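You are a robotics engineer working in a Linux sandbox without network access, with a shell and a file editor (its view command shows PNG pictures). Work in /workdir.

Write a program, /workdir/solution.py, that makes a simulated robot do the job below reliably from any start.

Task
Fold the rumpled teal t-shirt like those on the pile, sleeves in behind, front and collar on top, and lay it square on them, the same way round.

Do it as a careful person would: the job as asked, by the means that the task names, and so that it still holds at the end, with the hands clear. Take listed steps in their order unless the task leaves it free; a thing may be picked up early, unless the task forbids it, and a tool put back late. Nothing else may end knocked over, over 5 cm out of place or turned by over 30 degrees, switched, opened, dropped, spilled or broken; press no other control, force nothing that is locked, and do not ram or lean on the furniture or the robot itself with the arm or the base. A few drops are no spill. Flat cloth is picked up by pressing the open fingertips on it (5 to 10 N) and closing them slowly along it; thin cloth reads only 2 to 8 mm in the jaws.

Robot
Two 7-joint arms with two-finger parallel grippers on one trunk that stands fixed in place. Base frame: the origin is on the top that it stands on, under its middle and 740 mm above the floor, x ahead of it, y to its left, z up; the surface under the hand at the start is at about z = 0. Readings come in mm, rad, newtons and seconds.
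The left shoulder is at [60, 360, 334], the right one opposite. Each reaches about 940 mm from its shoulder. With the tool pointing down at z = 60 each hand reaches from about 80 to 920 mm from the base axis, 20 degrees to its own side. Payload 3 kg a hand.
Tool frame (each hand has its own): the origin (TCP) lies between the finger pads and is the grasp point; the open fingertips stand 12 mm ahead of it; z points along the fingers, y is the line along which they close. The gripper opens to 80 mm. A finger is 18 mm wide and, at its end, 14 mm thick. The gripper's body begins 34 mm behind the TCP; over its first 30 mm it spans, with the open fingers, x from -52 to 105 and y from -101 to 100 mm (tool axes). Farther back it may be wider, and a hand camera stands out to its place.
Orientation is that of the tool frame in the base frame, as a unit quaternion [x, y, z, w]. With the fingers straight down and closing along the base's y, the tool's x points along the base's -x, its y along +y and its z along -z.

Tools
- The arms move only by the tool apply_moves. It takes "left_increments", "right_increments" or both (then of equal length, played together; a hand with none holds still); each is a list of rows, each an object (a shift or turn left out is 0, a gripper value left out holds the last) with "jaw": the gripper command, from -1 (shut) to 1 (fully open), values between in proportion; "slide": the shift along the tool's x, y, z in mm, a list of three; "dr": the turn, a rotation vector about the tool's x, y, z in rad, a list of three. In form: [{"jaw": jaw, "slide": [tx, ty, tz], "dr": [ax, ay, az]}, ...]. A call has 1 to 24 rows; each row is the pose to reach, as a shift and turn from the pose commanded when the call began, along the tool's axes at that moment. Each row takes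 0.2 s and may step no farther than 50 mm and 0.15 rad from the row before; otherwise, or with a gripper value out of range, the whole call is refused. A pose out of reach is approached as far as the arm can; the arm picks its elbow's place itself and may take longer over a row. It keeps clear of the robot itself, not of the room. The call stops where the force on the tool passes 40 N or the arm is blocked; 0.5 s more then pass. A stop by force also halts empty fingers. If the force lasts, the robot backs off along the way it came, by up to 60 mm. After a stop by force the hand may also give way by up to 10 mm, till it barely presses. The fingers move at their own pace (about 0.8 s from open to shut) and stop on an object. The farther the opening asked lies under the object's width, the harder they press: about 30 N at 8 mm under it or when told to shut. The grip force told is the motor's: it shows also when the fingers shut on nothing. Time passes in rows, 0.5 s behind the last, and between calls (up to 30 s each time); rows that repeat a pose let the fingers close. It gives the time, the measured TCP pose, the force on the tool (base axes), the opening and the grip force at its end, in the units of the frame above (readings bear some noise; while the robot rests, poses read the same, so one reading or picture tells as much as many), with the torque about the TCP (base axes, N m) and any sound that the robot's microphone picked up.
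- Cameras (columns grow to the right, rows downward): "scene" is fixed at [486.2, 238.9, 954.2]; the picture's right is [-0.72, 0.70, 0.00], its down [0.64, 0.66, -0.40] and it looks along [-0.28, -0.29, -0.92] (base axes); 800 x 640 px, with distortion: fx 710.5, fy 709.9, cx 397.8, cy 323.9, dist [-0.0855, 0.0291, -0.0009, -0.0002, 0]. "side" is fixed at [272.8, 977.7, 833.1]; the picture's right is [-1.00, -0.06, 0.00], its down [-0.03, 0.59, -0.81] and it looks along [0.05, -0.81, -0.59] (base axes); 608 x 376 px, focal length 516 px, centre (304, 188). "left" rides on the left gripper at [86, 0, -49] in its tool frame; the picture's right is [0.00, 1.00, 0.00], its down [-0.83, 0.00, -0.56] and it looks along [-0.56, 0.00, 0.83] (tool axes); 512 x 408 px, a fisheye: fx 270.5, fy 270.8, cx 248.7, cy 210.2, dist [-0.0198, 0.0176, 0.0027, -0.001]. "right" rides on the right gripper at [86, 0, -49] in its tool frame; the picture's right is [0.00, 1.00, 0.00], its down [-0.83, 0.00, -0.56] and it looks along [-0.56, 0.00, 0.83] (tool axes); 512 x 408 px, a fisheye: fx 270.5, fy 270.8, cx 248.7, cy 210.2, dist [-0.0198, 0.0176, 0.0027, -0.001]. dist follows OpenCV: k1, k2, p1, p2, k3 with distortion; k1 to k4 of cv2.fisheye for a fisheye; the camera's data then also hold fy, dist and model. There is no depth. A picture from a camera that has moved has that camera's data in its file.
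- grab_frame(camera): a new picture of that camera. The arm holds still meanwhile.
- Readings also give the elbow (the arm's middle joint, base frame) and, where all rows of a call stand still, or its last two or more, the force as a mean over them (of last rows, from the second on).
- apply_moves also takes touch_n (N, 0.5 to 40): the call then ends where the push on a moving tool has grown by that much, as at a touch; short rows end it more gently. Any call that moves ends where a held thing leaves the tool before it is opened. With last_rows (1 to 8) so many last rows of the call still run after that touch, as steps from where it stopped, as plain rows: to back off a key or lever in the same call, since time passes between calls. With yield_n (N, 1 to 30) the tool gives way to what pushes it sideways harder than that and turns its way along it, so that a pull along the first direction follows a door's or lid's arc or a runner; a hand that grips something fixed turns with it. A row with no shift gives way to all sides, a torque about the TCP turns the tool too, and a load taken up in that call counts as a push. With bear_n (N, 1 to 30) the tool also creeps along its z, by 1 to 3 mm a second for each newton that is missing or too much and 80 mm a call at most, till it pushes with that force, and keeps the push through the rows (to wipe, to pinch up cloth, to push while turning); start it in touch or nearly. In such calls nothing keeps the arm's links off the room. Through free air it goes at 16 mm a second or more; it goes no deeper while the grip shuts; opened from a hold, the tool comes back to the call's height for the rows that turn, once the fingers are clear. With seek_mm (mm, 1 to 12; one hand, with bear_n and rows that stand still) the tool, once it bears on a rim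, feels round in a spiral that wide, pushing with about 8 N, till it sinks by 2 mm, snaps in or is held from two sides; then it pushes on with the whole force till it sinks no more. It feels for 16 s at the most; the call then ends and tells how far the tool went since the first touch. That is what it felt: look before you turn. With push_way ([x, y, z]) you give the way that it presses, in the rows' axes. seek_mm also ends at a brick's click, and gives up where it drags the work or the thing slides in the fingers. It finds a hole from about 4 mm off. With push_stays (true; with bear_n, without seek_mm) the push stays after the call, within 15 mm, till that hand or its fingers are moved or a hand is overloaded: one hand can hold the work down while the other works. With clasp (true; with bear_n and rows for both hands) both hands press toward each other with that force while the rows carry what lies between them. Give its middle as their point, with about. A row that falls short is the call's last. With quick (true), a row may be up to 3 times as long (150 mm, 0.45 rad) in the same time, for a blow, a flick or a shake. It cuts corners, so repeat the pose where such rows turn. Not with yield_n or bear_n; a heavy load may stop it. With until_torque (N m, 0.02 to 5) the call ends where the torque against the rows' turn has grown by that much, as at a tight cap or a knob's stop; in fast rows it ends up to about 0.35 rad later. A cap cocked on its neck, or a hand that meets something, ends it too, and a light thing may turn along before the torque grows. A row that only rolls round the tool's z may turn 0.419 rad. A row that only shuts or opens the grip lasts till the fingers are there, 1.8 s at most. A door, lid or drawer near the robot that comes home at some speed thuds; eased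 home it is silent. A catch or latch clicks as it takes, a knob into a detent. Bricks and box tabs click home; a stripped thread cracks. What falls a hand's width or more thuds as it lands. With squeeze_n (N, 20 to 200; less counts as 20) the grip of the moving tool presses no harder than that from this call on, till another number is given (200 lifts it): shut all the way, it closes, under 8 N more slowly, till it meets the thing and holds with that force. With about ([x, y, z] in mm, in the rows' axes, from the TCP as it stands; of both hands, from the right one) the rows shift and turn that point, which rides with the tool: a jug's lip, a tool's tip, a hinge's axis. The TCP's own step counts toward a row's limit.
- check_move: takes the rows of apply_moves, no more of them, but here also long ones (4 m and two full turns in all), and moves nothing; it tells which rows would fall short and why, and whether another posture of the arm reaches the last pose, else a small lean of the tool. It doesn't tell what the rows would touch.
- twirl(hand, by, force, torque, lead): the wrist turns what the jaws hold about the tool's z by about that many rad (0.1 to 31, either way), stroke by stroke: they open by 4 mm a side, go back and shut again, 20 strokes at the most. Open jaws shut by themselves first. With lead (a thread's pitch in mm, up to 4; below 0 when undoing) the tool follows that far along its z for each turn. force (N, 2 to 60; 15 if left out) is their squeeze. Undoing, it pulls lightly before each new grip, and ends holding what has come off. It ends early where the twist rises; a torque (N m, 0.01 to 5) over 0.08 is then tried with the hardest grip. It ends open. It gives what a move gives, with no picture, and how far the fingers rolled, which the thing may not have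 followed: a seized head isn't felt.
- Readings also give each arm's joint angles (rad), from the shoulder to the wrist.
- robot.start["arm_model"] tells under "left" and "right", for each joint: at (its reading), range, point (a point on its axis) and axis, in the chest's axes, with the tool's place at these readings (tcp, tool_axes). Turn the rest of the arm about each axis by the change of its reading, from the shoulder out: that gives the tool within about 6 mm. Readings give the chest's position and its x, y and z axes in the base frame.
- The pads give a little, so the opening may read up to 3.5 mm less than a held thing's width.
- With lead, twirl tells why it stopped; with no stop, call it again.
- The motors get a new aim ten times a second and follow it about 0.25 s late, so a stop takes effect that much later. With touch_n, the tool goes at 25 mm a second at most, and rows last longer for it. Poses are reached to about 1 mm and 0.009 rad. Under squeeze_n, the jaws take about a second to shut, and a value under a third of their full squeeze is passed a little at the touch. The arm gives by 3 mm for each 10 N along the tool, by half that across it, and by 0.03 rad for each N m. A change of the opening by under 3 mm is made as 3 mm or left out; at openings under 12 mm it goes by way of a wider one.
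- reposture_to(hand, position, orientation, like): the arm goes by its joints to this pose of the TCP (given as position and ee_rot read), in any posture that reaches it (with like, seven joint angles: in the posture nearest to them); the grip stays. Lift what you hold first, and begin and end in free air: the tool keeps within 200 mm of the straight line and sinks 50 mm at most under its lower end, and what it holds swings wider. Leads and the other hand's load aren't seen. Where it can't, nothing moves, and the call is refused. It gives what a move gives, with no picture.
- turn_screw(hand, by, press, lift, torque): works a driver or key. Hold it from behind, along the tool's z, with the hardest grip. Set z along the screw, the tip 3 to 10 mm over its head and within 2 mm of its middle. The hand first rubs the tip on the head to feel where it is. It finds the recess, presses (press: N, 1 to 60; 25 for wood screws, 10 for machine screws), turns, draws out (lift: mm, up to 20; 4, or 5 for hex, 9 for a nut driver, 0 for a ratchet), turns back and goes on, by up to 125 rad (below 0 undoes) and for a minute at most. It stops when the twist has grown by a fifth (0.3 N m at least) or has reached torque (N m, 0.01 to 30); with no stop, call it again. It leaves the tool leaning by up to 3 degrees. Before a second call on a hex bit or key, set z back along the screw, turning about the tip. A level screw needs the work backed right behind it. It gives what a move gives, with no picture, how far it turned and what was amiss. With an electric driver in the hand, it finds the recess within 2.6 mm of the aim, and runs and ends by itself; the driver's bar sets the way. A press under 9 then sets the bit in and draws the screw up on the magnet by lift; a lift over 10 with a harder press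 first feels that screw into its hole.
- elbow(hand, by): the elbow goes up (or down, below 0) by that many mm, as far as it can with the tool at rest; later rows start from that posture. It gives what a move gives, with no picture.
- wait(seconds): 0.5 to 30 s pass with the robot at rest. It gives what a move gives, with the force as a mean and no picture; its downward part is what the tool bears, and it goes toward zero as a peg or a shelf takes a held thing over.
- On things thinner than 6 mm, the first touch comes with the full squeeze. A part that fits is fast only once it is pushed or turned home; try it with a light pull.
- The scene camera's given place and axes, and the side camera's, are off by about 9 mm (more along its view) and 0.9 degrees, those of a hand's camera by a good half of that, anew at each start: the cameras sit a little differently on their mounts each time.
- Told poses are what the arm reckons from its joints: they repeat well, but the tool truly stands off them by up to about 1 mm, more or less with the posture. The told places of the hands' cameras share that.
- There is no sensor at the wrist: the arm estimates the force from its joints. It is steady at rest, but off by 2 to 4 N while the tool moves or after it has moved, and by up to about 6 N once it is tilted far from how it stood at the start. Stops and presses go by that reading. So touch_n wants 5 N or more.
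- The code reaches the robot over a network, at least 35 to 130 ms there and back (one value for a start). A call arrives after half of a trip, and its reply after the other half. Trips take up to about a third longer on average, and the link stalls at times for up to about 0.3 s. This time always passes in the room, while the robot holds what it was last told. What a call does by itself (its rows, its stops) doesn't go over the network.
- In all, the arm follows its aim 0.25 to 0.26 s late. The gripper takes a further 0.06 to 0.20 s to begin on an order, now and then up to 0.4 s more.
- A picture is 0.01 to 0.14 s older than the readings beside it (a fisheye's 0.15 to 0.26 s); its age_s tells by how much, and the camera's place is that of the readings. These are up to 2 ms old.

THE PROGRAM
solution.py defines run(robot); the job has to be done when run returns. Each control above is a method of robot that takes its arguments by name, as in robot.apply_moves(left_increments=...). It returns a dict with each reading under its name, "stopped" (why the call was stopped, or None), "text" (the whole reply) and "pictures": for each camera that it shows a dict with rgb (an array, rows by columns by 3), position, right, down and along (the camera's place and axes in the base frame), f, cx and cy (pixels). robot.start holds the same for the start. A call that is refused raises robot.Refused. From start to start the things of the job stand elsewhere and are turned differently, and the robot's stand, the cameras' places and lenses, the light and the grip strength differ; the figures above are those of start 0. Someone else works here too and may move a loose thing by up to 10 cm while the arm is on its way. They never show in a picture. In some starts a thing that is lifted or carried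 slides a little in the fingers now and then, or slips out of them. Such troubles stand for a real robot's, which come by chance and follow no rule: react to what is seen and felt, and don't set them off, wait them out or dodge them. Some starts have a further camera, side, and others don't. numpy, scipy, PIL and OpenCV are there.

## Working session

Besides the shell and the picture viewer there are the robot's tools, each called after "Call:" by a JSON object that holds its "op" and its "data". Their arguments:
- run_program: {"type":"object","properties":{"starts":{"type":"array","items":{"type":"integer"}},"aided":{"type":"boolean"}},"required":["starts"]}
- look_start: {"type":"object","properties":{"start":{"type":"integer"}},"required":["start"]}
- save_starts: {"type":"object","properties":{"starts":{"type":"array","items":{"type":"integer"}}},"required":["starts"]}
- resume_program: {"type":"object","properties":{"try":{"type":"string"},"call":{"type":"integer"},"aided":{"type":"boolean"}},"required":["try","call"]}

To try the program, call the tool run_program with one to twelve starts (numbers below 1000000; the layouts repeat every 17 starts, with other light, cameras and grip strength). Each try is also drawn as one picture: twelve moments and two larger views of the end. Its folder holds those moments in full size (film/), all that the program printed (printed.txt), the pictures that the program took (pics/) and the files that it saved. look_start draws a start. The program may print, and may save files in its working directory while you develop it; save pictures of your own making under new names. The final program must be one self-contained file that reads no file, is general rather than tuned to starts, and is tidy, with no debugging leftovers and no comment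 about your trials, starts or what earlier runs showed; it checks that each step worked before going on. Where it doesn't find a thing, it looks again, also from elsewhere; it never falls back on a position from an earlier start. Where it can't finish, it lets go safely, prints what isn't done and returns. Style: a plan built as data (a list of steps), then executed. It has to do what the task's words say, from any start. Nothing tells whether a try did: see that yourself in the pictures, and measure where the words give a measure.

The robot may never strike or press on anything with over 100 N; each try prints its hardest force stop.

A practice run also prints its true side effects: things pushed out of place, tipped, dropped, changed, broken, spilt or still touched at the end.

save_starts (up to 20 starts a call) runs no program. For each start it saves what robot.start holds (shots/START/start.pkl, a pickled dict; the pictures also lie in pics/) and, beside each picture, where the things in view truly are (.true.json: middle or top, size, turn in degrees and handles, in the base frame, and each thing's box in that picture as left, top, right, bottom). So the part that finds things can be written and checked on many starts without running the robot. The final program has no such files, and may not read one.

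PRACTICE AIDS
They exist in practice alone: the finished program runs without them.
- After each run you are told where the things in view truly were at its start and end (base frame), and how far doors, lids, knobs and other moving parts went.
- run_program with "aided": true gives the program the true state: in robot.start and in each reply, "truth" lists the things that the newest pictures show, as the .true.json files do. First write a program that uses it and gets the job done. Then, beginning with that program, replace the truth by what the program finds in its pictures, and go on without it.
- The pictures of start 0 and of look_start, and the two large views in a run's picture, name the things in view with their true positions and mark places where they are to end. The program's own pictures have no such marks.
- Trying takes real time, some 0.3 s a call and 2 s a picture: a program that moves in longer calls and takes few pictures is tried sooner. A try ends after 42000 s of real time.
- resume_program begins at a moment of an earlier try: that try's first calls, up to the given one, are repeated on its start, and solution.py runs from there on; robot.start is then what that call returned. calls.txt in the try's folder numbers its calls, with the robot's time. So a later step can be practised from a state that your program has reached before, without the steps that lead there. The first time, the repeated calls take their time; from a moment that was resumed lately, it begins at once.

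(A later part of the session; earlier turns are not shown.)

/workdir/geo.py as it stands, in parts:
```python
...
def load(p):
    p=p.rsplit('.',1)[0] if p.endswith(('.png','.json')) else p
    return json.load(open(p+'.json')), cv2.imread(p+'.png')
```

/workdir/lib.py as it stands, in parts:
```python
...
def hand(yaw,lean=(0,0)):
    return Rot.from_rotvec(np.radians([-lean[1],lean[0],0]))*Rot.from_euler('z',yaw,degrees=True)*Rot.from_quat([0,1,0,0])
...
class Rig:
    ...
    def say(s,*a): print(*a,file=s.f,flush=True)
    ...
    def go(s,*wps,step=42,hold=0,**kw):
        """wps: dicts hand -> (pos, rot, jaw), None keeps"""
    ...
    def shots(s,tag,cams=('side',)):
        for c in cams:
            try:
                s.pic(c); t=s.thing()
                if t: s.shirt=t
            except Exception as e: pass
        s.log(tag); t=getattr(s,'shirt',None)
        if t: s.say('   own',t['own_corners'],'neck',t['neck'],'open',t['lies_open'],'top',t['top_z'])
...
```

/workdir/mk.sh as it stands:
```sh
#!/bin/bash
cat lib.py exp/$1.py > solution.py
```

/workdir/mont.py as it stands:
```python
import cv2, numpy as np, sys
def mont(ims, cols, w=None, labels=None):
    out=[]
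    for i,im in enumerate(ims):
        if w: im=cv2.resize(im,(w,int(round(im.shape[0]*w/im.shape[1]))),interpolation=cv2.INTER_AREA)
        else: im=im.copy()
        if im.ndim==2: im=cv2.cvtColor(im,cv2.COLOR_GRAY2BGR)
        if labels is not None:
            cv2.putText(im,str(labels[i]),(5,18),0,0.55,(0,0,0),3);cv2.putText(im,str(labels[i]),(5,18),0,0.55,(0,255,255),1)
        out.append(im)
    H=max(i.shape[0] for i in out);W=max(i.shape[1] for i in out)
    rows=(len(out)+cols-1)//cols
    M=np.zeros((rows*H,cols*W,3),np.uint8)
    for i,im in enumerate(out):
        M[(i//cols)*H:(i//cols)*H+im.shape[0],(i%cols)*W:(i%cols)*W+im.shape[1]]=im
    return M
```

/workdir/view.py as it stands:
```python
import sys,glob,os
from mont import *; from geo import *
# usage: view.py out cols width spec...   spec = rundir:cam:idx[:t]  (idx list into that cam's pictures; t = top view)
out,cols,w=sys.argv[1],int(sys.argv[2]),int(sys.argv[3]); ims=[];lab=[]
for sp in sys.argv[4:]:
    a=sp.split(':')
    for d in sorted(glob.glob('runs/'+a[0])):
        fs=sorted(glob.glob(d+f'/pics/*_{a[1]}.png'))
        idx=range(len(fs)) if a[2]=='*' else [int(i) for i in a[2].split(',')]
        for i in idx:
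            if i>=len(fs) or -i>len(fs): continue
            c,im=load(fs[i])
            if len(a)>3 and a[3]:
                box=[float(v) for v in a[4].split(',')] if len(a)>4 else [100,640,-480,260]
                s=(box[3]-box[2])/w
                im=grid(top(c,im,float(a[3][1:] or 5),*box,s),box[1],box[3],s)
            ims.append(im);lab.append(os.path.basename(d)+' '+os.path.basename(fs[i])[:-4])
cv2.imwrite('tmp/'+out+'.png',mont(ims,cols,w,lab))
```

View /workdir/tmp/a.png

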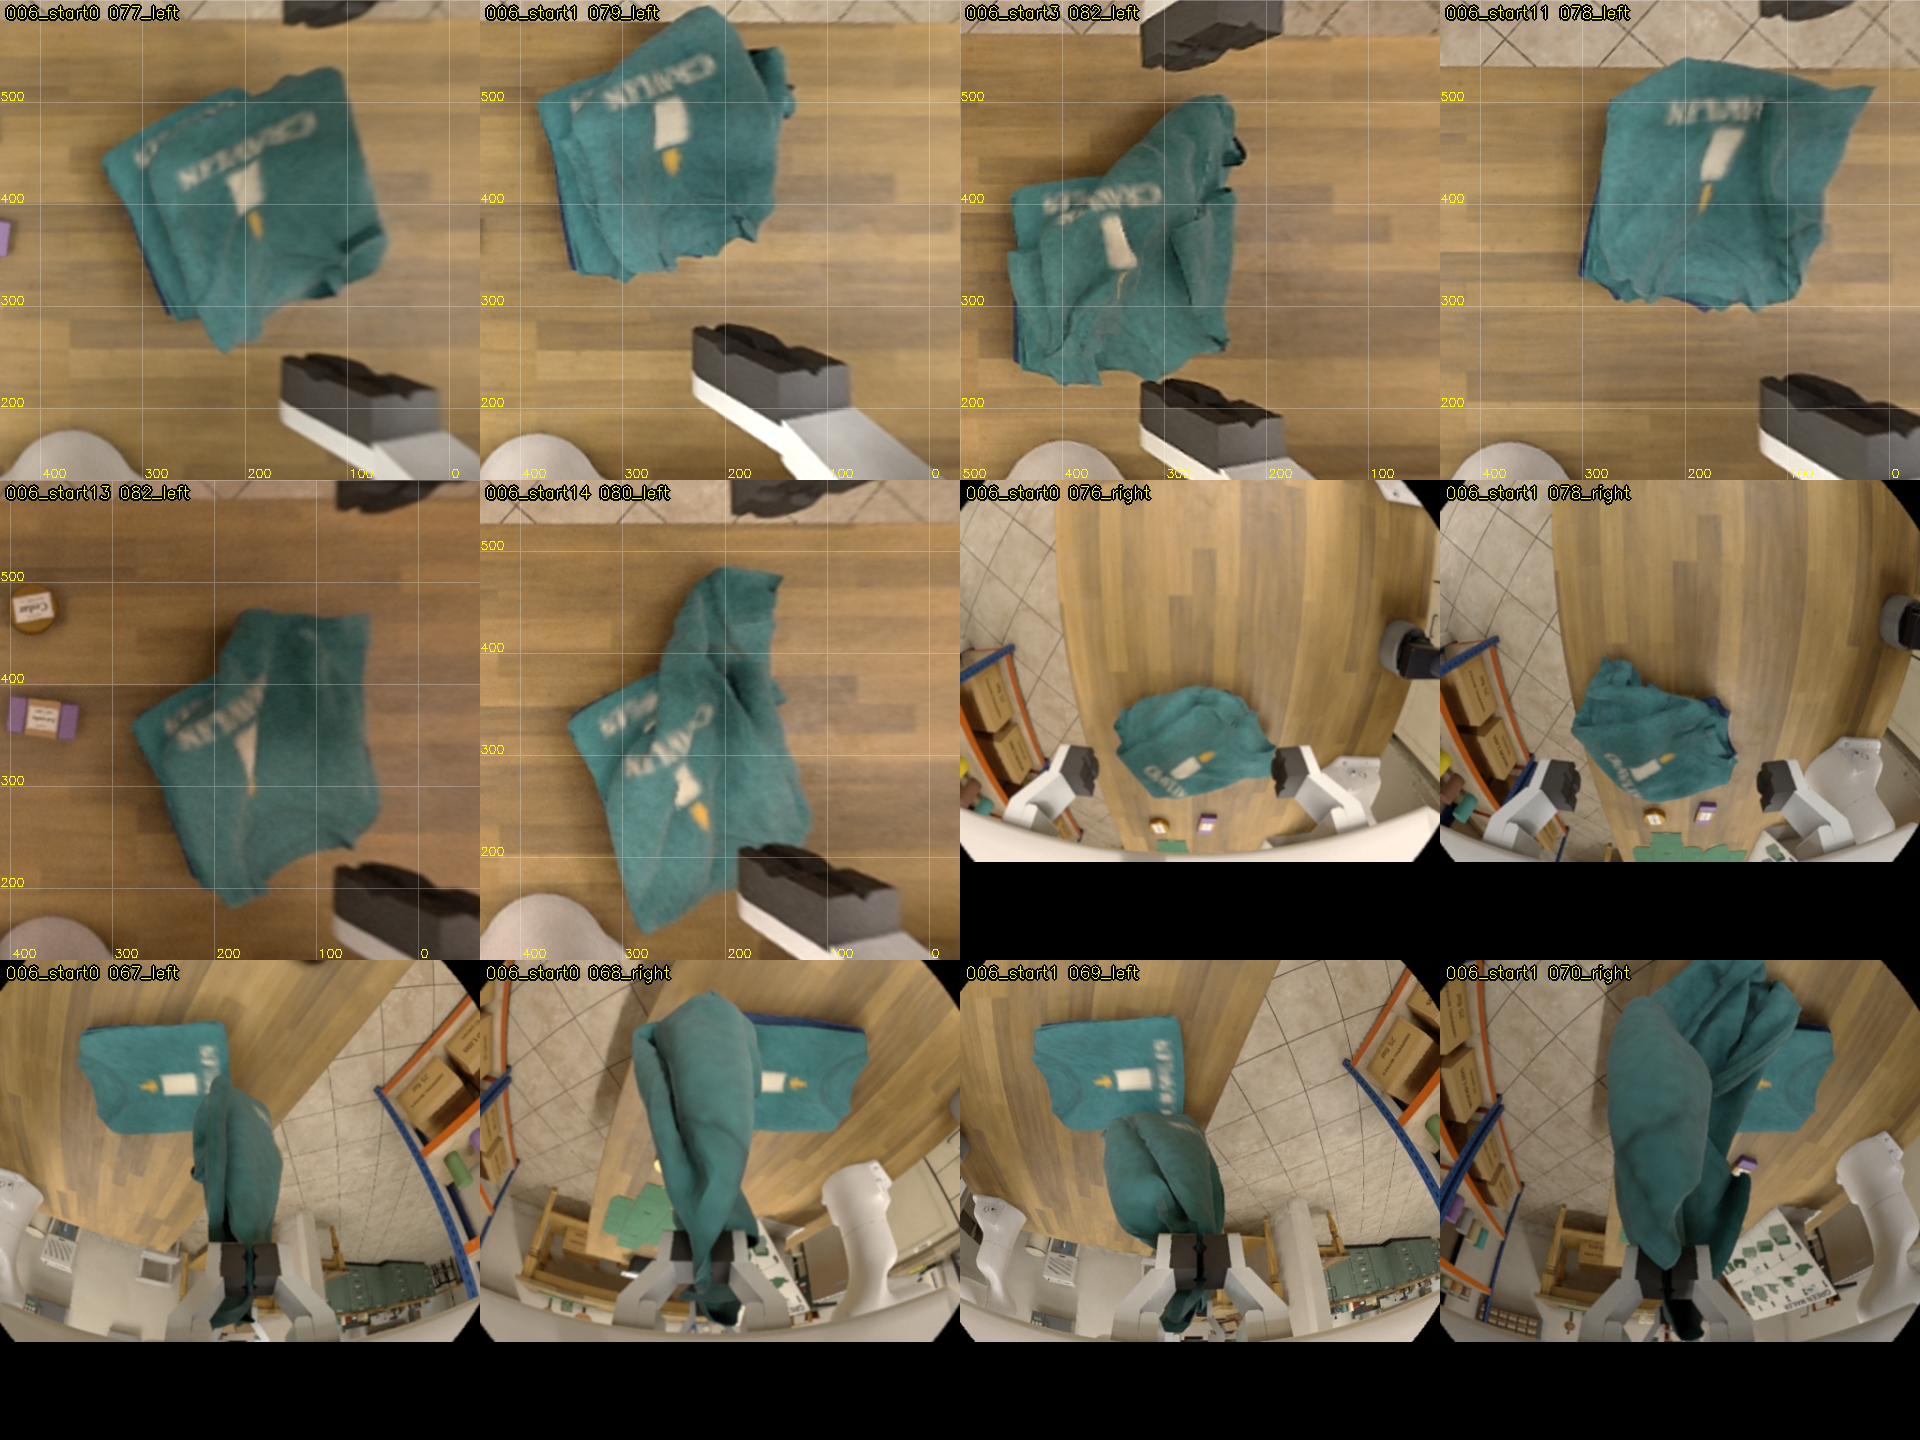

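```bash
cd /workdir
cat runs/006_start0/pics/020_left.json; echo; python - <<'E'
import pickle,json
s=pickle.load(open('shots/0/start.pkl','rb'))
print({k:(v if k not in('pictures','text','arm_model') else '...') for k,v in s.items()})
print({k:(v if k!='rgb' else v.shape) for k,v in s['pictures']['left'].items()})
print([ (j['range']) for j in s['arm_model']['left']['joints']] if 'joints' in s['arm_model']['left'] else s['arm_model']['left'])
E
for k in 14 16 13 1; do grep -h "radii" runs/006_start$k/log.txt; done; grep -h "^start\|true corner" runs/006_start*/log.txt | paste - -; cat runs/006_start0/calls.txt | head -20 | cut -c1-200
```

```text
{"position": [441.4, 138.4, 359.5], "right": [1.0, -0.002, -0.0014], "down": [-0.0013, -0.9101, 0.4144], "along": [-0.0022, -0.4144, -0.9101], "f": 270.5, "cx": 248.7, "cy": 210.2, "fy": 270.8, "dist": [-0.0198, 0.0176, 0.0027, -0.001], "model": "fisheye", "age_s": 0.234}
{'stopped': None, 'text': '...', 't': 0.0, 'left_position': [517.0, 108.3, 318.3], 'left_ee_rot': [0.0, 1.0, 0.0, 0.0], 'left_ft_force': [0.0, 0.0, 0.0], 'left_wrist_torque': [0.0, 0.0, 0.0], 'left_opening': 80.0, 'left_gripper_force': 0.0, 'left_joint angles': [0.358, -0.063, 0.143, 2.18, 0.01, 1.023, 0.496], 'left_elbow': [114.1, 326.8, 654.2], 'right_position': [429.5, -333.8, 272.9], 'right_ee_rot': [0.0, 1.0, 0.0, 0.0], 'right_ft_force': [0.0, 0.0, 0.0], 'right_wrist_torque': [0.0, 0.0, 0.0], 'right_opening': 80.0, 'right_gripper_force': 0.1, 'right_joint angles': [0.0, -0.473, 0.072, 2.71, 0.04, 0.902, 0.038], 'right_elbow': [-10.9, -354.0, 653.0], 'chest position': [-0.1, 0.1, 334.1], 'chest axes': [[1.0, 0.0, 0.0], [0.0, 1.0, 0.0], [0.0, 0.0, 1.0]], 'pictures': '...', 'arm_model': '...'}
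{'position': array([431.4, 108.6, 366.5]), 'right': array([ 5.e-04,  1.e+00, -1.e-04]), 'down': array([ 8.266e-01, -4.000e-04,  5.628e-01]), 'along': array([ 5.628e-01, -3.000e-04, -8.266e-01]), 'f': 270.5, 'cx': 248.7, 'cy': 210.2, 'fy': 270.8, 'dist': array([-0.0198,  0.0176,  0.0027, -0.001 ]), 'model': 'fisheye', 'age_s': 0.25, 'rgb': (408, 512, 3)}
{'at': [0.35867, -0.06213, 0.14224, 2.17922, 0.011, 1.02329, 0.49498], 'range': [[-2.86234, 2.86234], [-1.72788, 1.72788], [-2.86234, 2.86234], [0.10472, 3.03687], [-2.86234, 2.86234], [-0.57596, 3.12414], [-3.64774, 2.07694]], 'point': [[60.0, 360.0, 0.0], [60.0, 360.0, 0.0], [41.6, 366.9, 315.4], [113.8, 327.3, 320.5], [439.8, 150.3, 191.3], [439.8, 150.3, 191.3], [517.2, 108.4, 84.3]], 'axis': [[0.0, 0.0, -1.0], [0.351, 0.9364, 0.0], [0.0582, -0.0218, -0.9981], [0.48, 0.8772, 0.0088], [-0.7515, 0.406, 0.52], [0.475, 0.88, -0.0006], [-0.0003, 0.0009, 1.0]], 'slides': [False, False, False, False, False, False, False], 'tcp': [517.2, 108.3, -15.7], 'tool_axes': [[-1.0, 0.0, -0.0003], [0.0, 1.0, -0.0009], [0.0003, -0.0009, -1.0]]}
radii {'left': np.float64(38.548058134333985), 'right': np.float64(-22.771184232832482)}
radii {'left': np.float64(30.60264686983946), 'right': np.float64(-4.602439461827885)}
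radii {'left': np.float64(43.43735707512366), 'right': np.float64(32.6092801317198)}
radii {'left': np.float64(41.02419434327976), 'right': np.float64(33.278332358321094)}
start 0 (1, (40, 12), (50, 22, 0, 0))	true corner True
start 1 (0, (30, 7), (50, 15, 6, 1))	true corner False
start 11 (0, (30, 12), (60, 20, 6, 1))	true corner False
start 12 (1, (30, 18), (40, 15, 4, 0))	true corner True
start 13 (1, (30, 7), (50, 15, 6, 1))	true corner True
start 14 (0, (30, 18), (40, 15, 4, 0))	true corner False
start 16 (1, (40, 12), (60, 35, 0, 0))	true corner True
start 2 (1, (30, 12), (40, 32, 0, 0))	true corner True
start 3 (0, (40, 2), (60, 20, 6, 1))	true corner False
start 6 (1, (30, 7), (50, 22, 0, 0))	true corner True
start 7 (0, (40, 12), (50, 15, 6, 1))	true corner False
start 9 (1, (40, 2), (40, 32, 0, 0))	true corner True
1 2.2 s apply_moves
2 2.3 s grab_frame
3 2.4 s grab_frame
4 4.6 s apply_moves
5 12.8 s apply_moves
6 14.2 s apply_moves
7 14.2 s grab_frame
8 14.3 s grab_frame
9 14.4 s grab_frame
10 18.6 s apply_moves
11 18.7 s grab_frame
12 22.5 s apply_moves
13 22.6 s grab_frame
14 25.2 s apply_moves
15 27.5 s apply_moves
16 27.6 s grab_frame
17 27.7 s grab_frame
18 27.8 s grab_frame
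19 30.4 s apply_moves
20 43.2 s apply_moves
```

```bash
cd /workdir && python view.py a 4 500 '006_start0:left:0,1,2' '006_start0:right:0' '006_start13:left:0,1,2' '006_start13:right:1' '006_start9:left:1,2' '006_start9:right:1,2'
```

```text
(no output)
```

View /workdir/tmp/a.png

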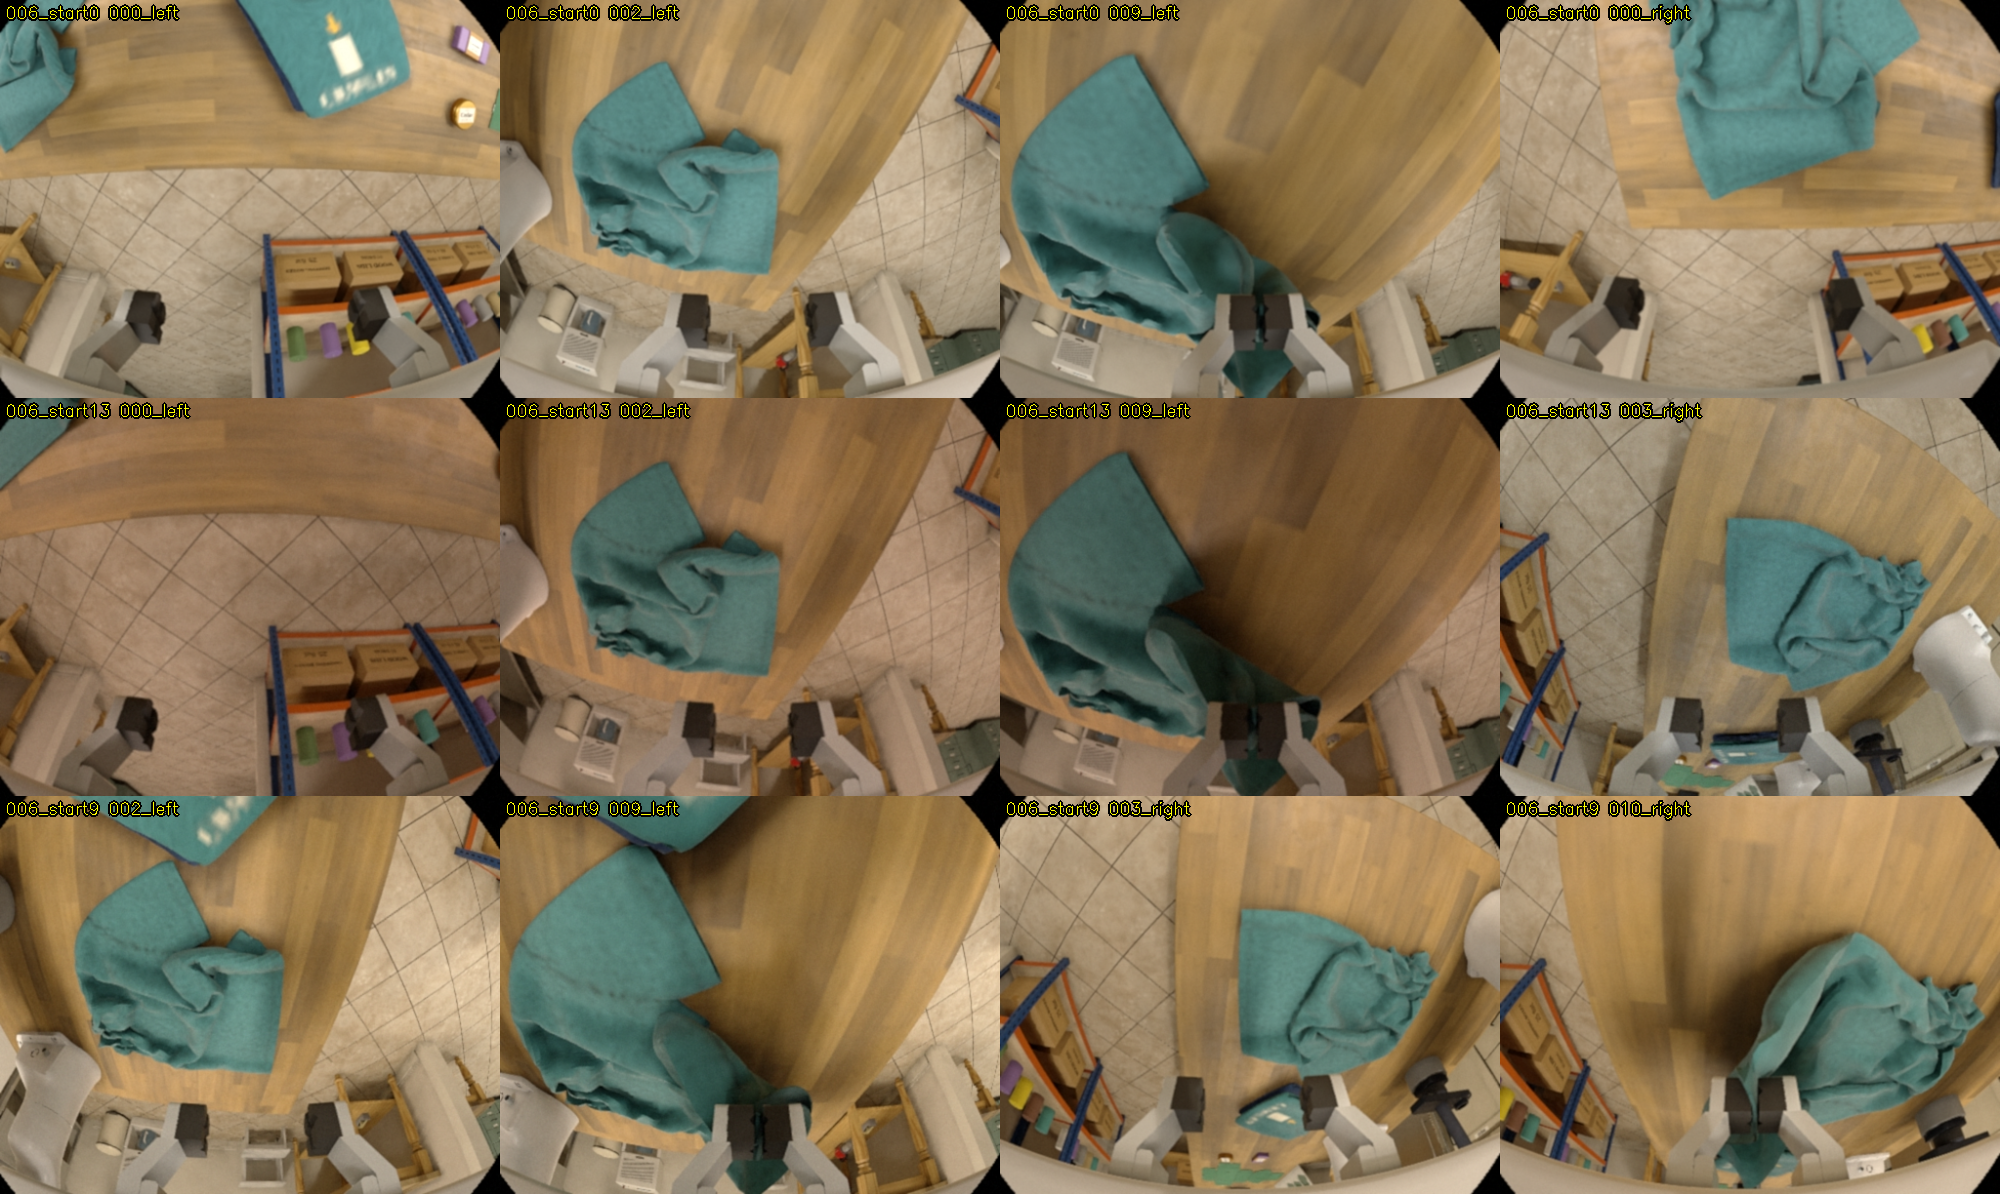

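```bash
cd /workdir && cat > exp/s1.py <<'E'
def run(robot):
    g=Rig(robot)
    g.go(dict(left=([340,210,340],hand(0),1),right=([360,-230,340],hand(0),1)),step=90,quick=True,hold=2); g.shots('A',('left','right'))
    g.go(dict(left=([430,330,280],hand(-45,(0,-5)),1),right=([430,-200,230],hand(45,(0,5)),1)),step=90,quick=True,hold=2); g.shots('C',('left','right'))
    g.go(dict(left=([420,60,300],hand(-90,(0,-10)),1),right=([420,-400,300],hand(90,(0,10)),1)),step=90,quick=True,hold=2); g.shots('B',('left','right'))
    g.say(g.st['truth'])
E
./mk.sh s1
```

```text
(no output)
```

Call:
{"op": "run_program", "data": {"starts": [19,20,21,22,24,25,26,27,29,30,31,32], "aided": true}}

```text
start 19: the program ran to its end; ended at 8 s after 9 calls; force stops 0; side effects: none; picture: runs/007_start19/film.png
truly, at the start (base frame, mm): teal t-shirt middle [315.0, -378.0, 11.0], its own corners (two of the hem, then the upper outer ends) [[398.0, -249.0, 2.0], [502.0, -494.0, 2.0], [216.0, -511.0, 3.0], [295.0, -182.0, 1.0]], the middle of its top edge [195.0, -378.0, 3.0], 55% lying open; folded teal t-shirt middle [338.0, 114.0, 31.0], turned 76.0 degrees; folded blue t-shirt middle [328.0, 115.0, 10.0], turned 73.0 degrees
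truly, at the end (base frame, mm): teal t-shirt middle [315.0, -378.0, 11.0], its own corners (two of the hem, then the upper outer ends) [[398.0, -249.0, 2.0], [502.0, -494.0, 2.0], [216.0, -511.0, 3.0], [295.0, -182.0, 1.0]], the middle of its top edge [195.0, -378.0, 3.0], 55% lying open; folded teal t-shirt middle [338.0, 114.0, 31.0], turned 76.0 degrees; folded blue t-shirt middle [328.0, 115.0, 10.0], turned 73.0 degrees; candle tin middle [430.0, 380.0, 10.0], turned 100.0 degrees; wax bar middle [310.0, 370.0, 9.0], turned 82.0 degrees
truly, parts that move: green mailer left inner wall turns from 90 (shut) to 0 (open) degrees: -0 at the start, -0 to -0 on the way, -0 at the end; green mailer left wall top turns from 90 (shut) to 0 (open) degrees: -0 at the start, -0 to -0 on the way, -0 at the end; green mailer left outer wall turns from 90 (shut) to 0 (open) degrees: -0 at the start, -0 to -0 on the way, -0 at the end; green mailer left front ear turns from 90 (shut) to 0 (open) degrees: -0 at the start, -0 to -0 on the way, -0 at the end; green mailer left back ear turns from 90 (shut) to 0 (open) degrees: 0 at the start, 0 to 0 on the way, 0 at the end; green mailer left lid wing turns from 90 (shut) to 0 (open) degrees: 0 at the start, 0 to 0 on the way, 0 at the end

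start 20: the program ran to its end; ended at 5 s after 9 calls; force stops 0; side effects: none; picture: runs/007_start20/film.png
truly, at the start (base frame, mm): teal t-shirt middle [341.0, -99.0, 11.0], its own corners (two of the hem, then the upper outer ends) [[453.0, 7.0, 2.0], [494.0, -257.0, 2.0], [212.0, -203.0, 3.0], [370.0, 97.0, 1.0]], the middle of its top edge [224.0, -70.0, 3.0], 55% lying open; folded teal t-shirt middle [322.0, 339.0, 31.0], turned 95.0 degrees; folded blue t-shirt middle [310.0, 331.0, 10.0], turned 93.0 degrees
truly, at the end (base frame, mm): teal t-shirt middle [341.0, -99.0, 11.0], its own corners (two of the hem, then the upper outer ends) [[453.0, 7.0, 2.0], [494.0, -257.0, 2.0], [212.0, -203.0, 3.0], [370.0, 97.0, 1.0]], the middle of its top edge [224.0, -70.0, 3.0], 55% lying open; folded teal t-shirt middle [322.0, 339.0, 31.0], turned 95.0 degrees; folded blue t-shirt middle [310.0, 331.0, 10.0], turned 93.0 degrees

start 21: the program ran to its end; ended at 6 s after 9 calls; force stops 0; side effects: none; picture: runs/007_start21/film.png
truly, at the start (base frame, mm): teal t-shirt middle [336.0, -301.0, 11.0], its own corners (two of the hem, then the upper outer ends) [[423.0, -176.0, 2.0], [517.0, -425.0, 2.0], [231.0, -430.0, 3.0], [324.0, -104.0, 1.0]], the middle of its top edge [215.0, -297.0, 3.0], 55% lying open; folded teal t-shirt middle [449.0, 172.0, 31.0], turned 90.0 degrees; folded blue t-shirt middle [439.0, 169.0, 10.0], turned 88.0 degrees
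truly, at the end (base frame, mm): teal t-shirt middle [336.0, -301.0, 11.0], its own corners (two of the hem, then the upper outer ends) [[423.0, -176.0, 2.0], [517.0, -425.0, 2.0], [231.0, -430.0, 3.0], [324.0, -104.0, 1.0]], the middle of its top edge [215.0, -297.0, 3.0], 55% lying open; folded teal t-shirt middle [449.0, 172.0, 31.0], turned 90.0 degrees; folded blue t-shirt middle [439.0, 169.0, 10.0], turned 88.0 degrees
truly, parts that move: green mailer left inner wall turns from 90 (shut) to 0 (open) degrees: -0 at the start, -0 to -0 on the way, -0 at the end; green mailer left wall top turns from 90 (shut) to 0 (open) degrees: -0 at the start, -0 to -0 on the way, -0 at the end; green mailer left outer wall turns from 90 (shut) to 0 (open) degrees: -0 at the start, -0 to -0 on the way, -0 at the end

start 22: the program ran to its end; ended at 6 s after 9 calls; force stops 0; side effects: none; picture: runs/007_start22/film.png
truly, at the start (base frame, mm): teal t-shirt middle [357.0, -290.0, 11.0], its own corners (two of the hem, then the upper outer ends) [[366.0, -136.0, 2.0], [577.0, -299.0, 2.0], [336.0, -454.0, 3.0], [244.0, -128.0, 1.0]], the middle of its top edge [253.0, -349.0, 3.0], 55% lying open; folded teal t-shirt middle [402.0, 224.0, 31.0], turned 113.0 degrees; folded blue t-shirt middle [395.0, 217.0, 10.0], turned 111.0 degrees; candle tin middle [480.0, 480.0, 10.0], turned 100.0 degrees
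truly, at the end (base frame, mm): teal t-shirt middle [357.0, -290.0, 11.0], its own corners (two of the hem, then the upper outer ends) [[366.0, -136.0, 2.0], [577.0, -299.0, 2.0], [336.0, -454.0, 3.0], [244.0, -128.0, 1.0]], the middle of its top edge [253.0, -349.0, 3.0], 55% lying open; folded teal t-shirt middle [402.0, 224.0, 31.0], turned 113.0 degrees; folded blue t-shirt middle [395.0, 217.0, 10.0], turned 111.0 degrees
truly, parts that move: green mailer left inner wall turns from 90 (shut) to 0 (open) degrees: -0 at the start, -0 to -0 on the way, -0 at the end; green mailer left wall top turns from 90 (shut) to 0 (open) degrees: -0 at the start, -0 to -0 on the way, -0 at the end; green mailer left outer wall turns from 90 (shut) to 0 (open) degrees: -0 at the start, -0 to -0 on the way, -0 at the end

start 24: the program ran to its end; ended at 6 s after 9 calls; force stops 0; side effects: none; picture: runs/007_start24/film.png
truly, at the start (base frame, mm): teal t-shirt middle [296.0, -102.0, 11.0], its own corners (two of the hem, then the upper outer ends) [[340.0, 45.0, 2.0], [508.0, -163.0, 2.0], [237.0, -258.0, 3.0], [223.0, 81.0, 1.0]], the middle of its top edge [181.0, -136.0, 3.0], 55% lying open; folded teal t-shirt middle [280.0, 350.0, 31.0], turned 95.0 degrees; folded blue t-shirt middle [268.0, 342.0, 10.0], turned 93.0 degrees
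truly, at the end (base frame, mm): teal t-shirt middle [296.0, -102.0, 11.0], its own corners (two of the hem, then the upper outer ends) [[340.0, 45.0, 2.0], [508.0, -163.0, 2.0], [237.0, -258.0, 3.0], [223.0, 81.0, 1.0]], the middle of its top edge [181.0, -136.0, 3.0], 55% lying open; folded teal t-shirt middle [280.0, 350.0, 31.0], turned 95.0 degrees; folded blue t-shirt middle [268.0, 342.0, 10.0], turned 93.0 degrees

start 25: the program ran to its end; ended at 6 s after 9 calls; force stops 0; side effects: none; picture: runs/007_start25/film.png
truly, at the start (base frame, mm): teal t-shirt middle [337.0, -299.0, 11.0], its own corners (two of the hem, then the upper outer ends) [[370.0, -149.0, 2.0], [552.0, -344.0, 2.0], [288.0, -458.0, 3.0], [251.0, -121.0, 1.0]], the middle of its top edge [224.0, -341.0, 3.0], 55% lying open; folded teal t-shirt middle [342.0, 222.0, 31.0], turned 61.0 degrees; folded blue t-shirt middle [333.0, 218.0, 10.0], turned 58.0 degrees
truly, at the end (base frame, mm): teal t-shirt middle [337.0, -299.0, 11.0], its own corners (two of the hem, then the upper outer ends) [[370.0, -149.0, 2.0], [552.0, -344.0, 2.0], [288.0, -458.0, 3.0], [251.0, -121.0, 1.0]], the middle of its top edge [224.0, -341.0, 3.0], 55% lying open; folded teal t-shirt middle [342.0, 222.0, 31.0], turned 61.0 degrees; folded blue t-shirt middle [333.0, 218.0, 10.0], turned 58.0 degrees
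truly, parts that move: green mailer left inner wall turns from 90 (shut) to 0 (open) degrees: -0 at the start, -0 to -0 on the way, -0 at the end; green mailer left wall top turns from 90 (shut) to 0 (open) degrees: -0 at the start, -0 to -0 on the way, -0 at the end; green mailer left outer wall turns from 90 (shut) to 0 (open) degrees: -0 at the start, -0 to -0 on the way, -0 at the end

start 26: the program ran to its end; ended at 6 s after 9 calls; force stops 0; side effects: none; picture: runs/007_start26/film.png
truly, at the start (base frame, mm): teal t-shirt middle [300.0, -157.0, 11.0], its own corners (two of the hem, then the upper outer ends) [[392.0, -34.0, 2.0], [478.0, -286.0, 2.0], [191.0, -283.0, 3.0], [295.0, 40.0, 1.0]], the middle of its top edge [180.0, -149.0, 3.0], 55% lying open; folded teal t-shirt middle [303.0, 164.0, 31.0], turned 58.0 degrees; folded blue t-shirt middle [294.0, 162.0, 10.0], turned 55.0 degrees
truly, at the end (base frame, mm): teal t-shirt middle [300.0, -157.0, 11.0], its own corners (two of the hem, then the upper outer ends) [[392.0, -34.0, 2.0], [478.0, -286.0, 2.0], [191.0, -283.0, 3.0], [295.0, 40.0, 1.0]], the middle of its top edge [180.0, -149.0, 3.0], 55% lying open; folded teal t-shirt middle [303.0, 164.0, 31.0], turned 58.0 degrees; folded blue t-shirt middle [294.0, 162.0, 10.0], turned 55.0 degrees
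truly, parts that move: green mailer left inner wall turns from 90 (shut) to 0 (open) degrees: -0 at the start, -0 to -0 on the way, -0 at the end

start 27: the program ran to its end; ended at 6 s after 9 calls; force stops 0; side effects: none; picture: runs/007_start27/film.png
truly, at the start (base frame, mm): teal t-shirt middle [316.0, -314.0, 11.0], its own corners (two of the hem, then the upper outer ends) [[374.0, -172.0, 2.0], [521.0, -394.0, 2.0], [242.0, -462.0, 3.0], [261.0, -124.0, 1.0]], the middle of its top edge [198.0, -336.0, 3.0], 55% lying open; folded teal t-shirt middle [305.0, 182.0, 31.0], turned 63.0 degrees; folded blue t-shirt middle [296.0, 178.0, 10.0], turned 61.0 degrees
truly, at the end (base frame, mm): teal t-shirt middle [316.0, -314.0, 11.0], its own corners (two of the hem, then the upper outer ends) [[374.0, -172.0, 2.0], [521.0, -394.0, 2.0], [242.0, -462.0, 3.0], [261.0, -124.0, 1.0]], the middle of its top edge [198.0, -336.0, 3.0], 55% lying open; folded teal t-shirt middle [305.0, 182.0, 31.0], turned 63.0 degrees; folded blue t-shirt middle [296.0, 178.0, 10.0], turned 61.0 degrees
truly, parts that move: green mailer left inner wall turns from 90 (shut) to 0 (open) degrees: -0 at the start, -0 to -0 on the way, -0 at the end; green mailer left wall top turns from 90 (shut) to 0 (open) degrees: -0 at the start, -0 to -0 on the way, -0 at the end; green mailer left outer wall turns from 90 (shut) to 0 (open) degrees: -0 at the start, -0 to -0 on the way, -0 at the end

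start 29: the program ran to its end; ended at 6 s after 9 calls; force stops 0; side effects: none; picture: runs/007_start29/film.png
truly, at the start (base frame, mm): teal t-shirt middle [309.0, -135.0, 11.0], its own corners (two of the hem, then the upper outer ends) [[406.0, -16.0, 2.0], [481.0, -272.0, 2.0], [194.0, -256.0, 3.0], [311.0, 62.0, 1.0]], the middle of its top edge [189.0, -122.0, 3.0], 54% lying open; folded teal t-shirt middle [307.0, 198.0, 31.0], turned 67.0 degrees; folded blue t-shirt middle [298.0, 194.0, 10.0], turned 65.0 degrees
truly, at the end (base frame, mm): teal t-shirt middle [309.0, -135.0, 11.0], its own corners (two of the hem, then the upper outer ends) [[406.0, -16.0, 2.0], [481.0, -272.0, 2.0], [194.0, -256.0, 3.0], [311.0, 62.0, 1.0]], the middle of its top edge [189.0, -122.0, 3.0], 54% lying open; folded teal t-shirt middle [307.0, 198.0, 31.0], turned 67.0 degrees; folded blue t-shirt middle [298.0, 194.0, 10.0], turned 65.0 degrees
truly, parts that move: green mailer left inner wall turns from 90 (shut) to 0 (open) degrees: -0 at the start, -0 to -0 on the way, -0 at the end

start 30: the program ran to its end; ended at 7 s after 9 calls; force stops 0; side effects: none; picture: runs/007_start30/film.png
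truly, at the start (base frame, mm): teal t-shirt middle [341.0, -336.0, 11.0], its own corners (two of the hem, then the upper outer ends) [[409.0, -198.0, 2.0], [539.0, -431.0, 2.0], [256.0, -478.0, 3.0], [300.0, -142.0, 1.0]], the middle of its top edge [221.0, -349.0, 3.0], 55% lying open; folded teal t-shirt middle [297.0, 157.0, 31.0], turned 116.0 degrees
truly, at the end (base frame, mm): teal t-shirt middle [341.0, -336.0, 11.0], its own corners (two of the hem, then the upper outer ends) [[409.0, -198.0, 2.0], [539.0, -431.0, 2.0], [256.0, -478.0, 3.0], [300.0, -142.0, 1.0]], the middle of its top edge [221.0, -349.0, 3.0], 55% lying open; folded teal t-shirt middle [297.0, 157.0, 31.0], turned 116.0 degrees; folded blue t-shirt middle [290.0, 152.0, 10.0], turned 113.0 degrees; wax bar middle [360.0, 370.0, 9.0], turned 82.0 degrees; candle tin middle [480.0, 380.0, 10.0], turned 100.0 degrees
truly, parts that move: green mailer left inner wall turns from 90 (shut) to 0 (open) degrees: -0 at the start, -0 to -0 on the way, -0 at the end; green mailer left wall top turns from 90 (shut) to 0 (open) degrees: -0 at the start, -0 to -0 on the way, -0 at the end; green mailer left outer wall turns from 90 (shut) to 0 (open) degrees: -0 at the start, -0 to -0 on the way, -0 at the end; green mailer left back ear turns from 90 (shut) to 0 (open) degrees: 0 at the start, 0 to 0 on the way, 0 at the end; green mailer left front ear turns from 90 (shut) to 0 (open) degrees: -0 at the start, -0 to -0 on the way, -0 at the end; green mailer left lid wing turns from 90 (shut) to 0 (open) degrees: 0 at the start, 0 to 0 on the way, 0 at the end

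start 31: the program ran to its end; ended at 5 s after 9 calls; force stops 0; side effects: none; picture: runs/007_start31/film.png
truly, at the start (base frame, mm): teal t-shirt middle [297.0, -153.0, 11.0], its own corners (two of the hem, then the upper outer ends) [[351.0, -9.0, 2.0], [503.0, -228.0, 2.0], [226.0, -303.0, 3.0], [237.0, 36.0, 1.0]], the middle of its top edge [179.0, -178.0, 3.0], 55% lying open; folded teal t-shirt middle [272.0, 221.0, 31.0], turned 116.0 degrees
truly, at the end (base frame, mm): teal t-shirt middle [297.0, -153.0, 11.0], its own corners (two of the hem, then the upper outer ends) [[351.0, -9.0, 2.0], [503.0, -228.0, 2.0], [226.0, -303.0, 3.0], [237.0, 36.0, 1.0]], the middle of its top edge [179.0, -178.0, 3.0], 55% lying open; folded teal t-shirt middle [272.0, 221.0, 31.0], turned 116.0 degrees; folded blue t-shirt middle [265.0, 215.0, 10.0], turned 113.0 degrees
truly, parts that move: green mailer left inner wall turns from 90 (shut) to 0 (open) degrees: -0 at the start, -0 to -0 on the way, -0 at the end

start 32: the program ran to its end; ended at 6 s after 9 calls; force stops 0; side effects: none; picture: runs/007_start32/film.png
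truly, at the start (base frame, mm): teal t-shirt middle [386.0, -312.0, 11.0], its own corners (two of the hem, then the upper outer ends) [[442.0, -169.0, 2.0], [591.0, -390.0, 2.0], [314.0, -462.0, 3.0], [328.0, -124.0, 1.0]], the middle of its top edge [268.0, -336.0, 3.0], 55% lying open; folded teal t-shirt middle [388.0, 137.0, 31.0], turned 81.0 degrees; folded blue t-shirt middle [378.0, 140.0, 10.0], turned 79.0 degrees
truly, at the end (base frame, mm): teal t-shirt middle [386.0, -312.0, 11.0], its own corners (two of the hem, then the upper outer ends) [[442.0, -169.0, 2.0], [591.0, -390.0, 2.0], [314.0, -462.0, 3.0], [328.0, -124.0, 1.0]], the middle of its top edge [268.0, -336.0, 3.0], 55% lying open; folded teal t-shirt middle [388.0, 137.0, 31.0], turned 81.0 degrees; folded blue t-shirt middle [378.0, 140.0, 10.0], turned 79.0 degrees
truly, parts that move: green mailer left inner wall turns from 90 (shut) to 0 (open) degrees: -0 at the start, -0 to -0 on the way, -0 at the end; green mailer left wall top turns from 90 (shut) to 0 (open) degrees: -0 at the start, -0 to -0 on the way, -0 at the end; green mailer left outer wall turns from 90 (shut) to 0 (open) degrees: -0 at the start, -0 to -0 on the way, -0 at the end
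```

```bash
cd /workdir && python view.py a 3 660 '007_start26:left:1,2,3:t0:60,720,-660,560' '007_start26:right:1,2,3:t0:60,720,-660,560' '007_start19:left:1,2,3:t0:60,720,-660,560' '007_start19:right:1,2,3:t0:60,720,-660,560'; python - <<'E'
import pickle
for k in range(17):
    s=pickle.load(open(f'shots/{k}/start.pkl','rb')); print(k,s['left_position'],s['right_position'],end=' | ')
E
```

```text
0 [517.0, 108.3, 318.3] [429.5, -333.8, 272.9] | 1 [543.1, 91.6, 307.6] [513.6, -293.0, 303.8] | 2 [557.2, -53.2, 297.2] [369.1, -564.9, 247.1] | 3 [630.5, 268.5, 319.8] [637.1, -260.1, 268.7] | 4 [559.7, 23.7, 348.0] [470.5, -376.9, 297.7] | 5 [626.4, 119.5, 330.2] [569.5, -401.5, 327.1] | 6 [621.2, -42.3, 269.3] [459.4, -489.8, 322.9] | 7 [496.9, 256.9, 252.5] [694.6, -359.4, 252.9] | 8 [568.2, 77.6, 253.9] [428.9, -359.4, 336.8] | 9 [564.6, 86.2, 324.2] [480.8, -374.8, 308.4] | 10 [604.4, 6.4, 304.8] [522.4, -422.2, 249.2] | 11 [620.9, 55.0, 245.5] [548.9, -387.0, 287.7] | 12 [557.4, 51.4, 327.6] [471.3, -366.1, 345.1] | 13 [621.8, -14.1, 256.8] [694.9, -360.9, 256.7] | 14 [610.2, 84.7, 281.6] [515.7, -414.3, 250.7] | 15 [602.5, 93.8, 264.0] [435.0, -437.1, 318.0] | 16 [654.2, 159.8, 273.5] [412.2, -330.9, 268.4] | 
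```

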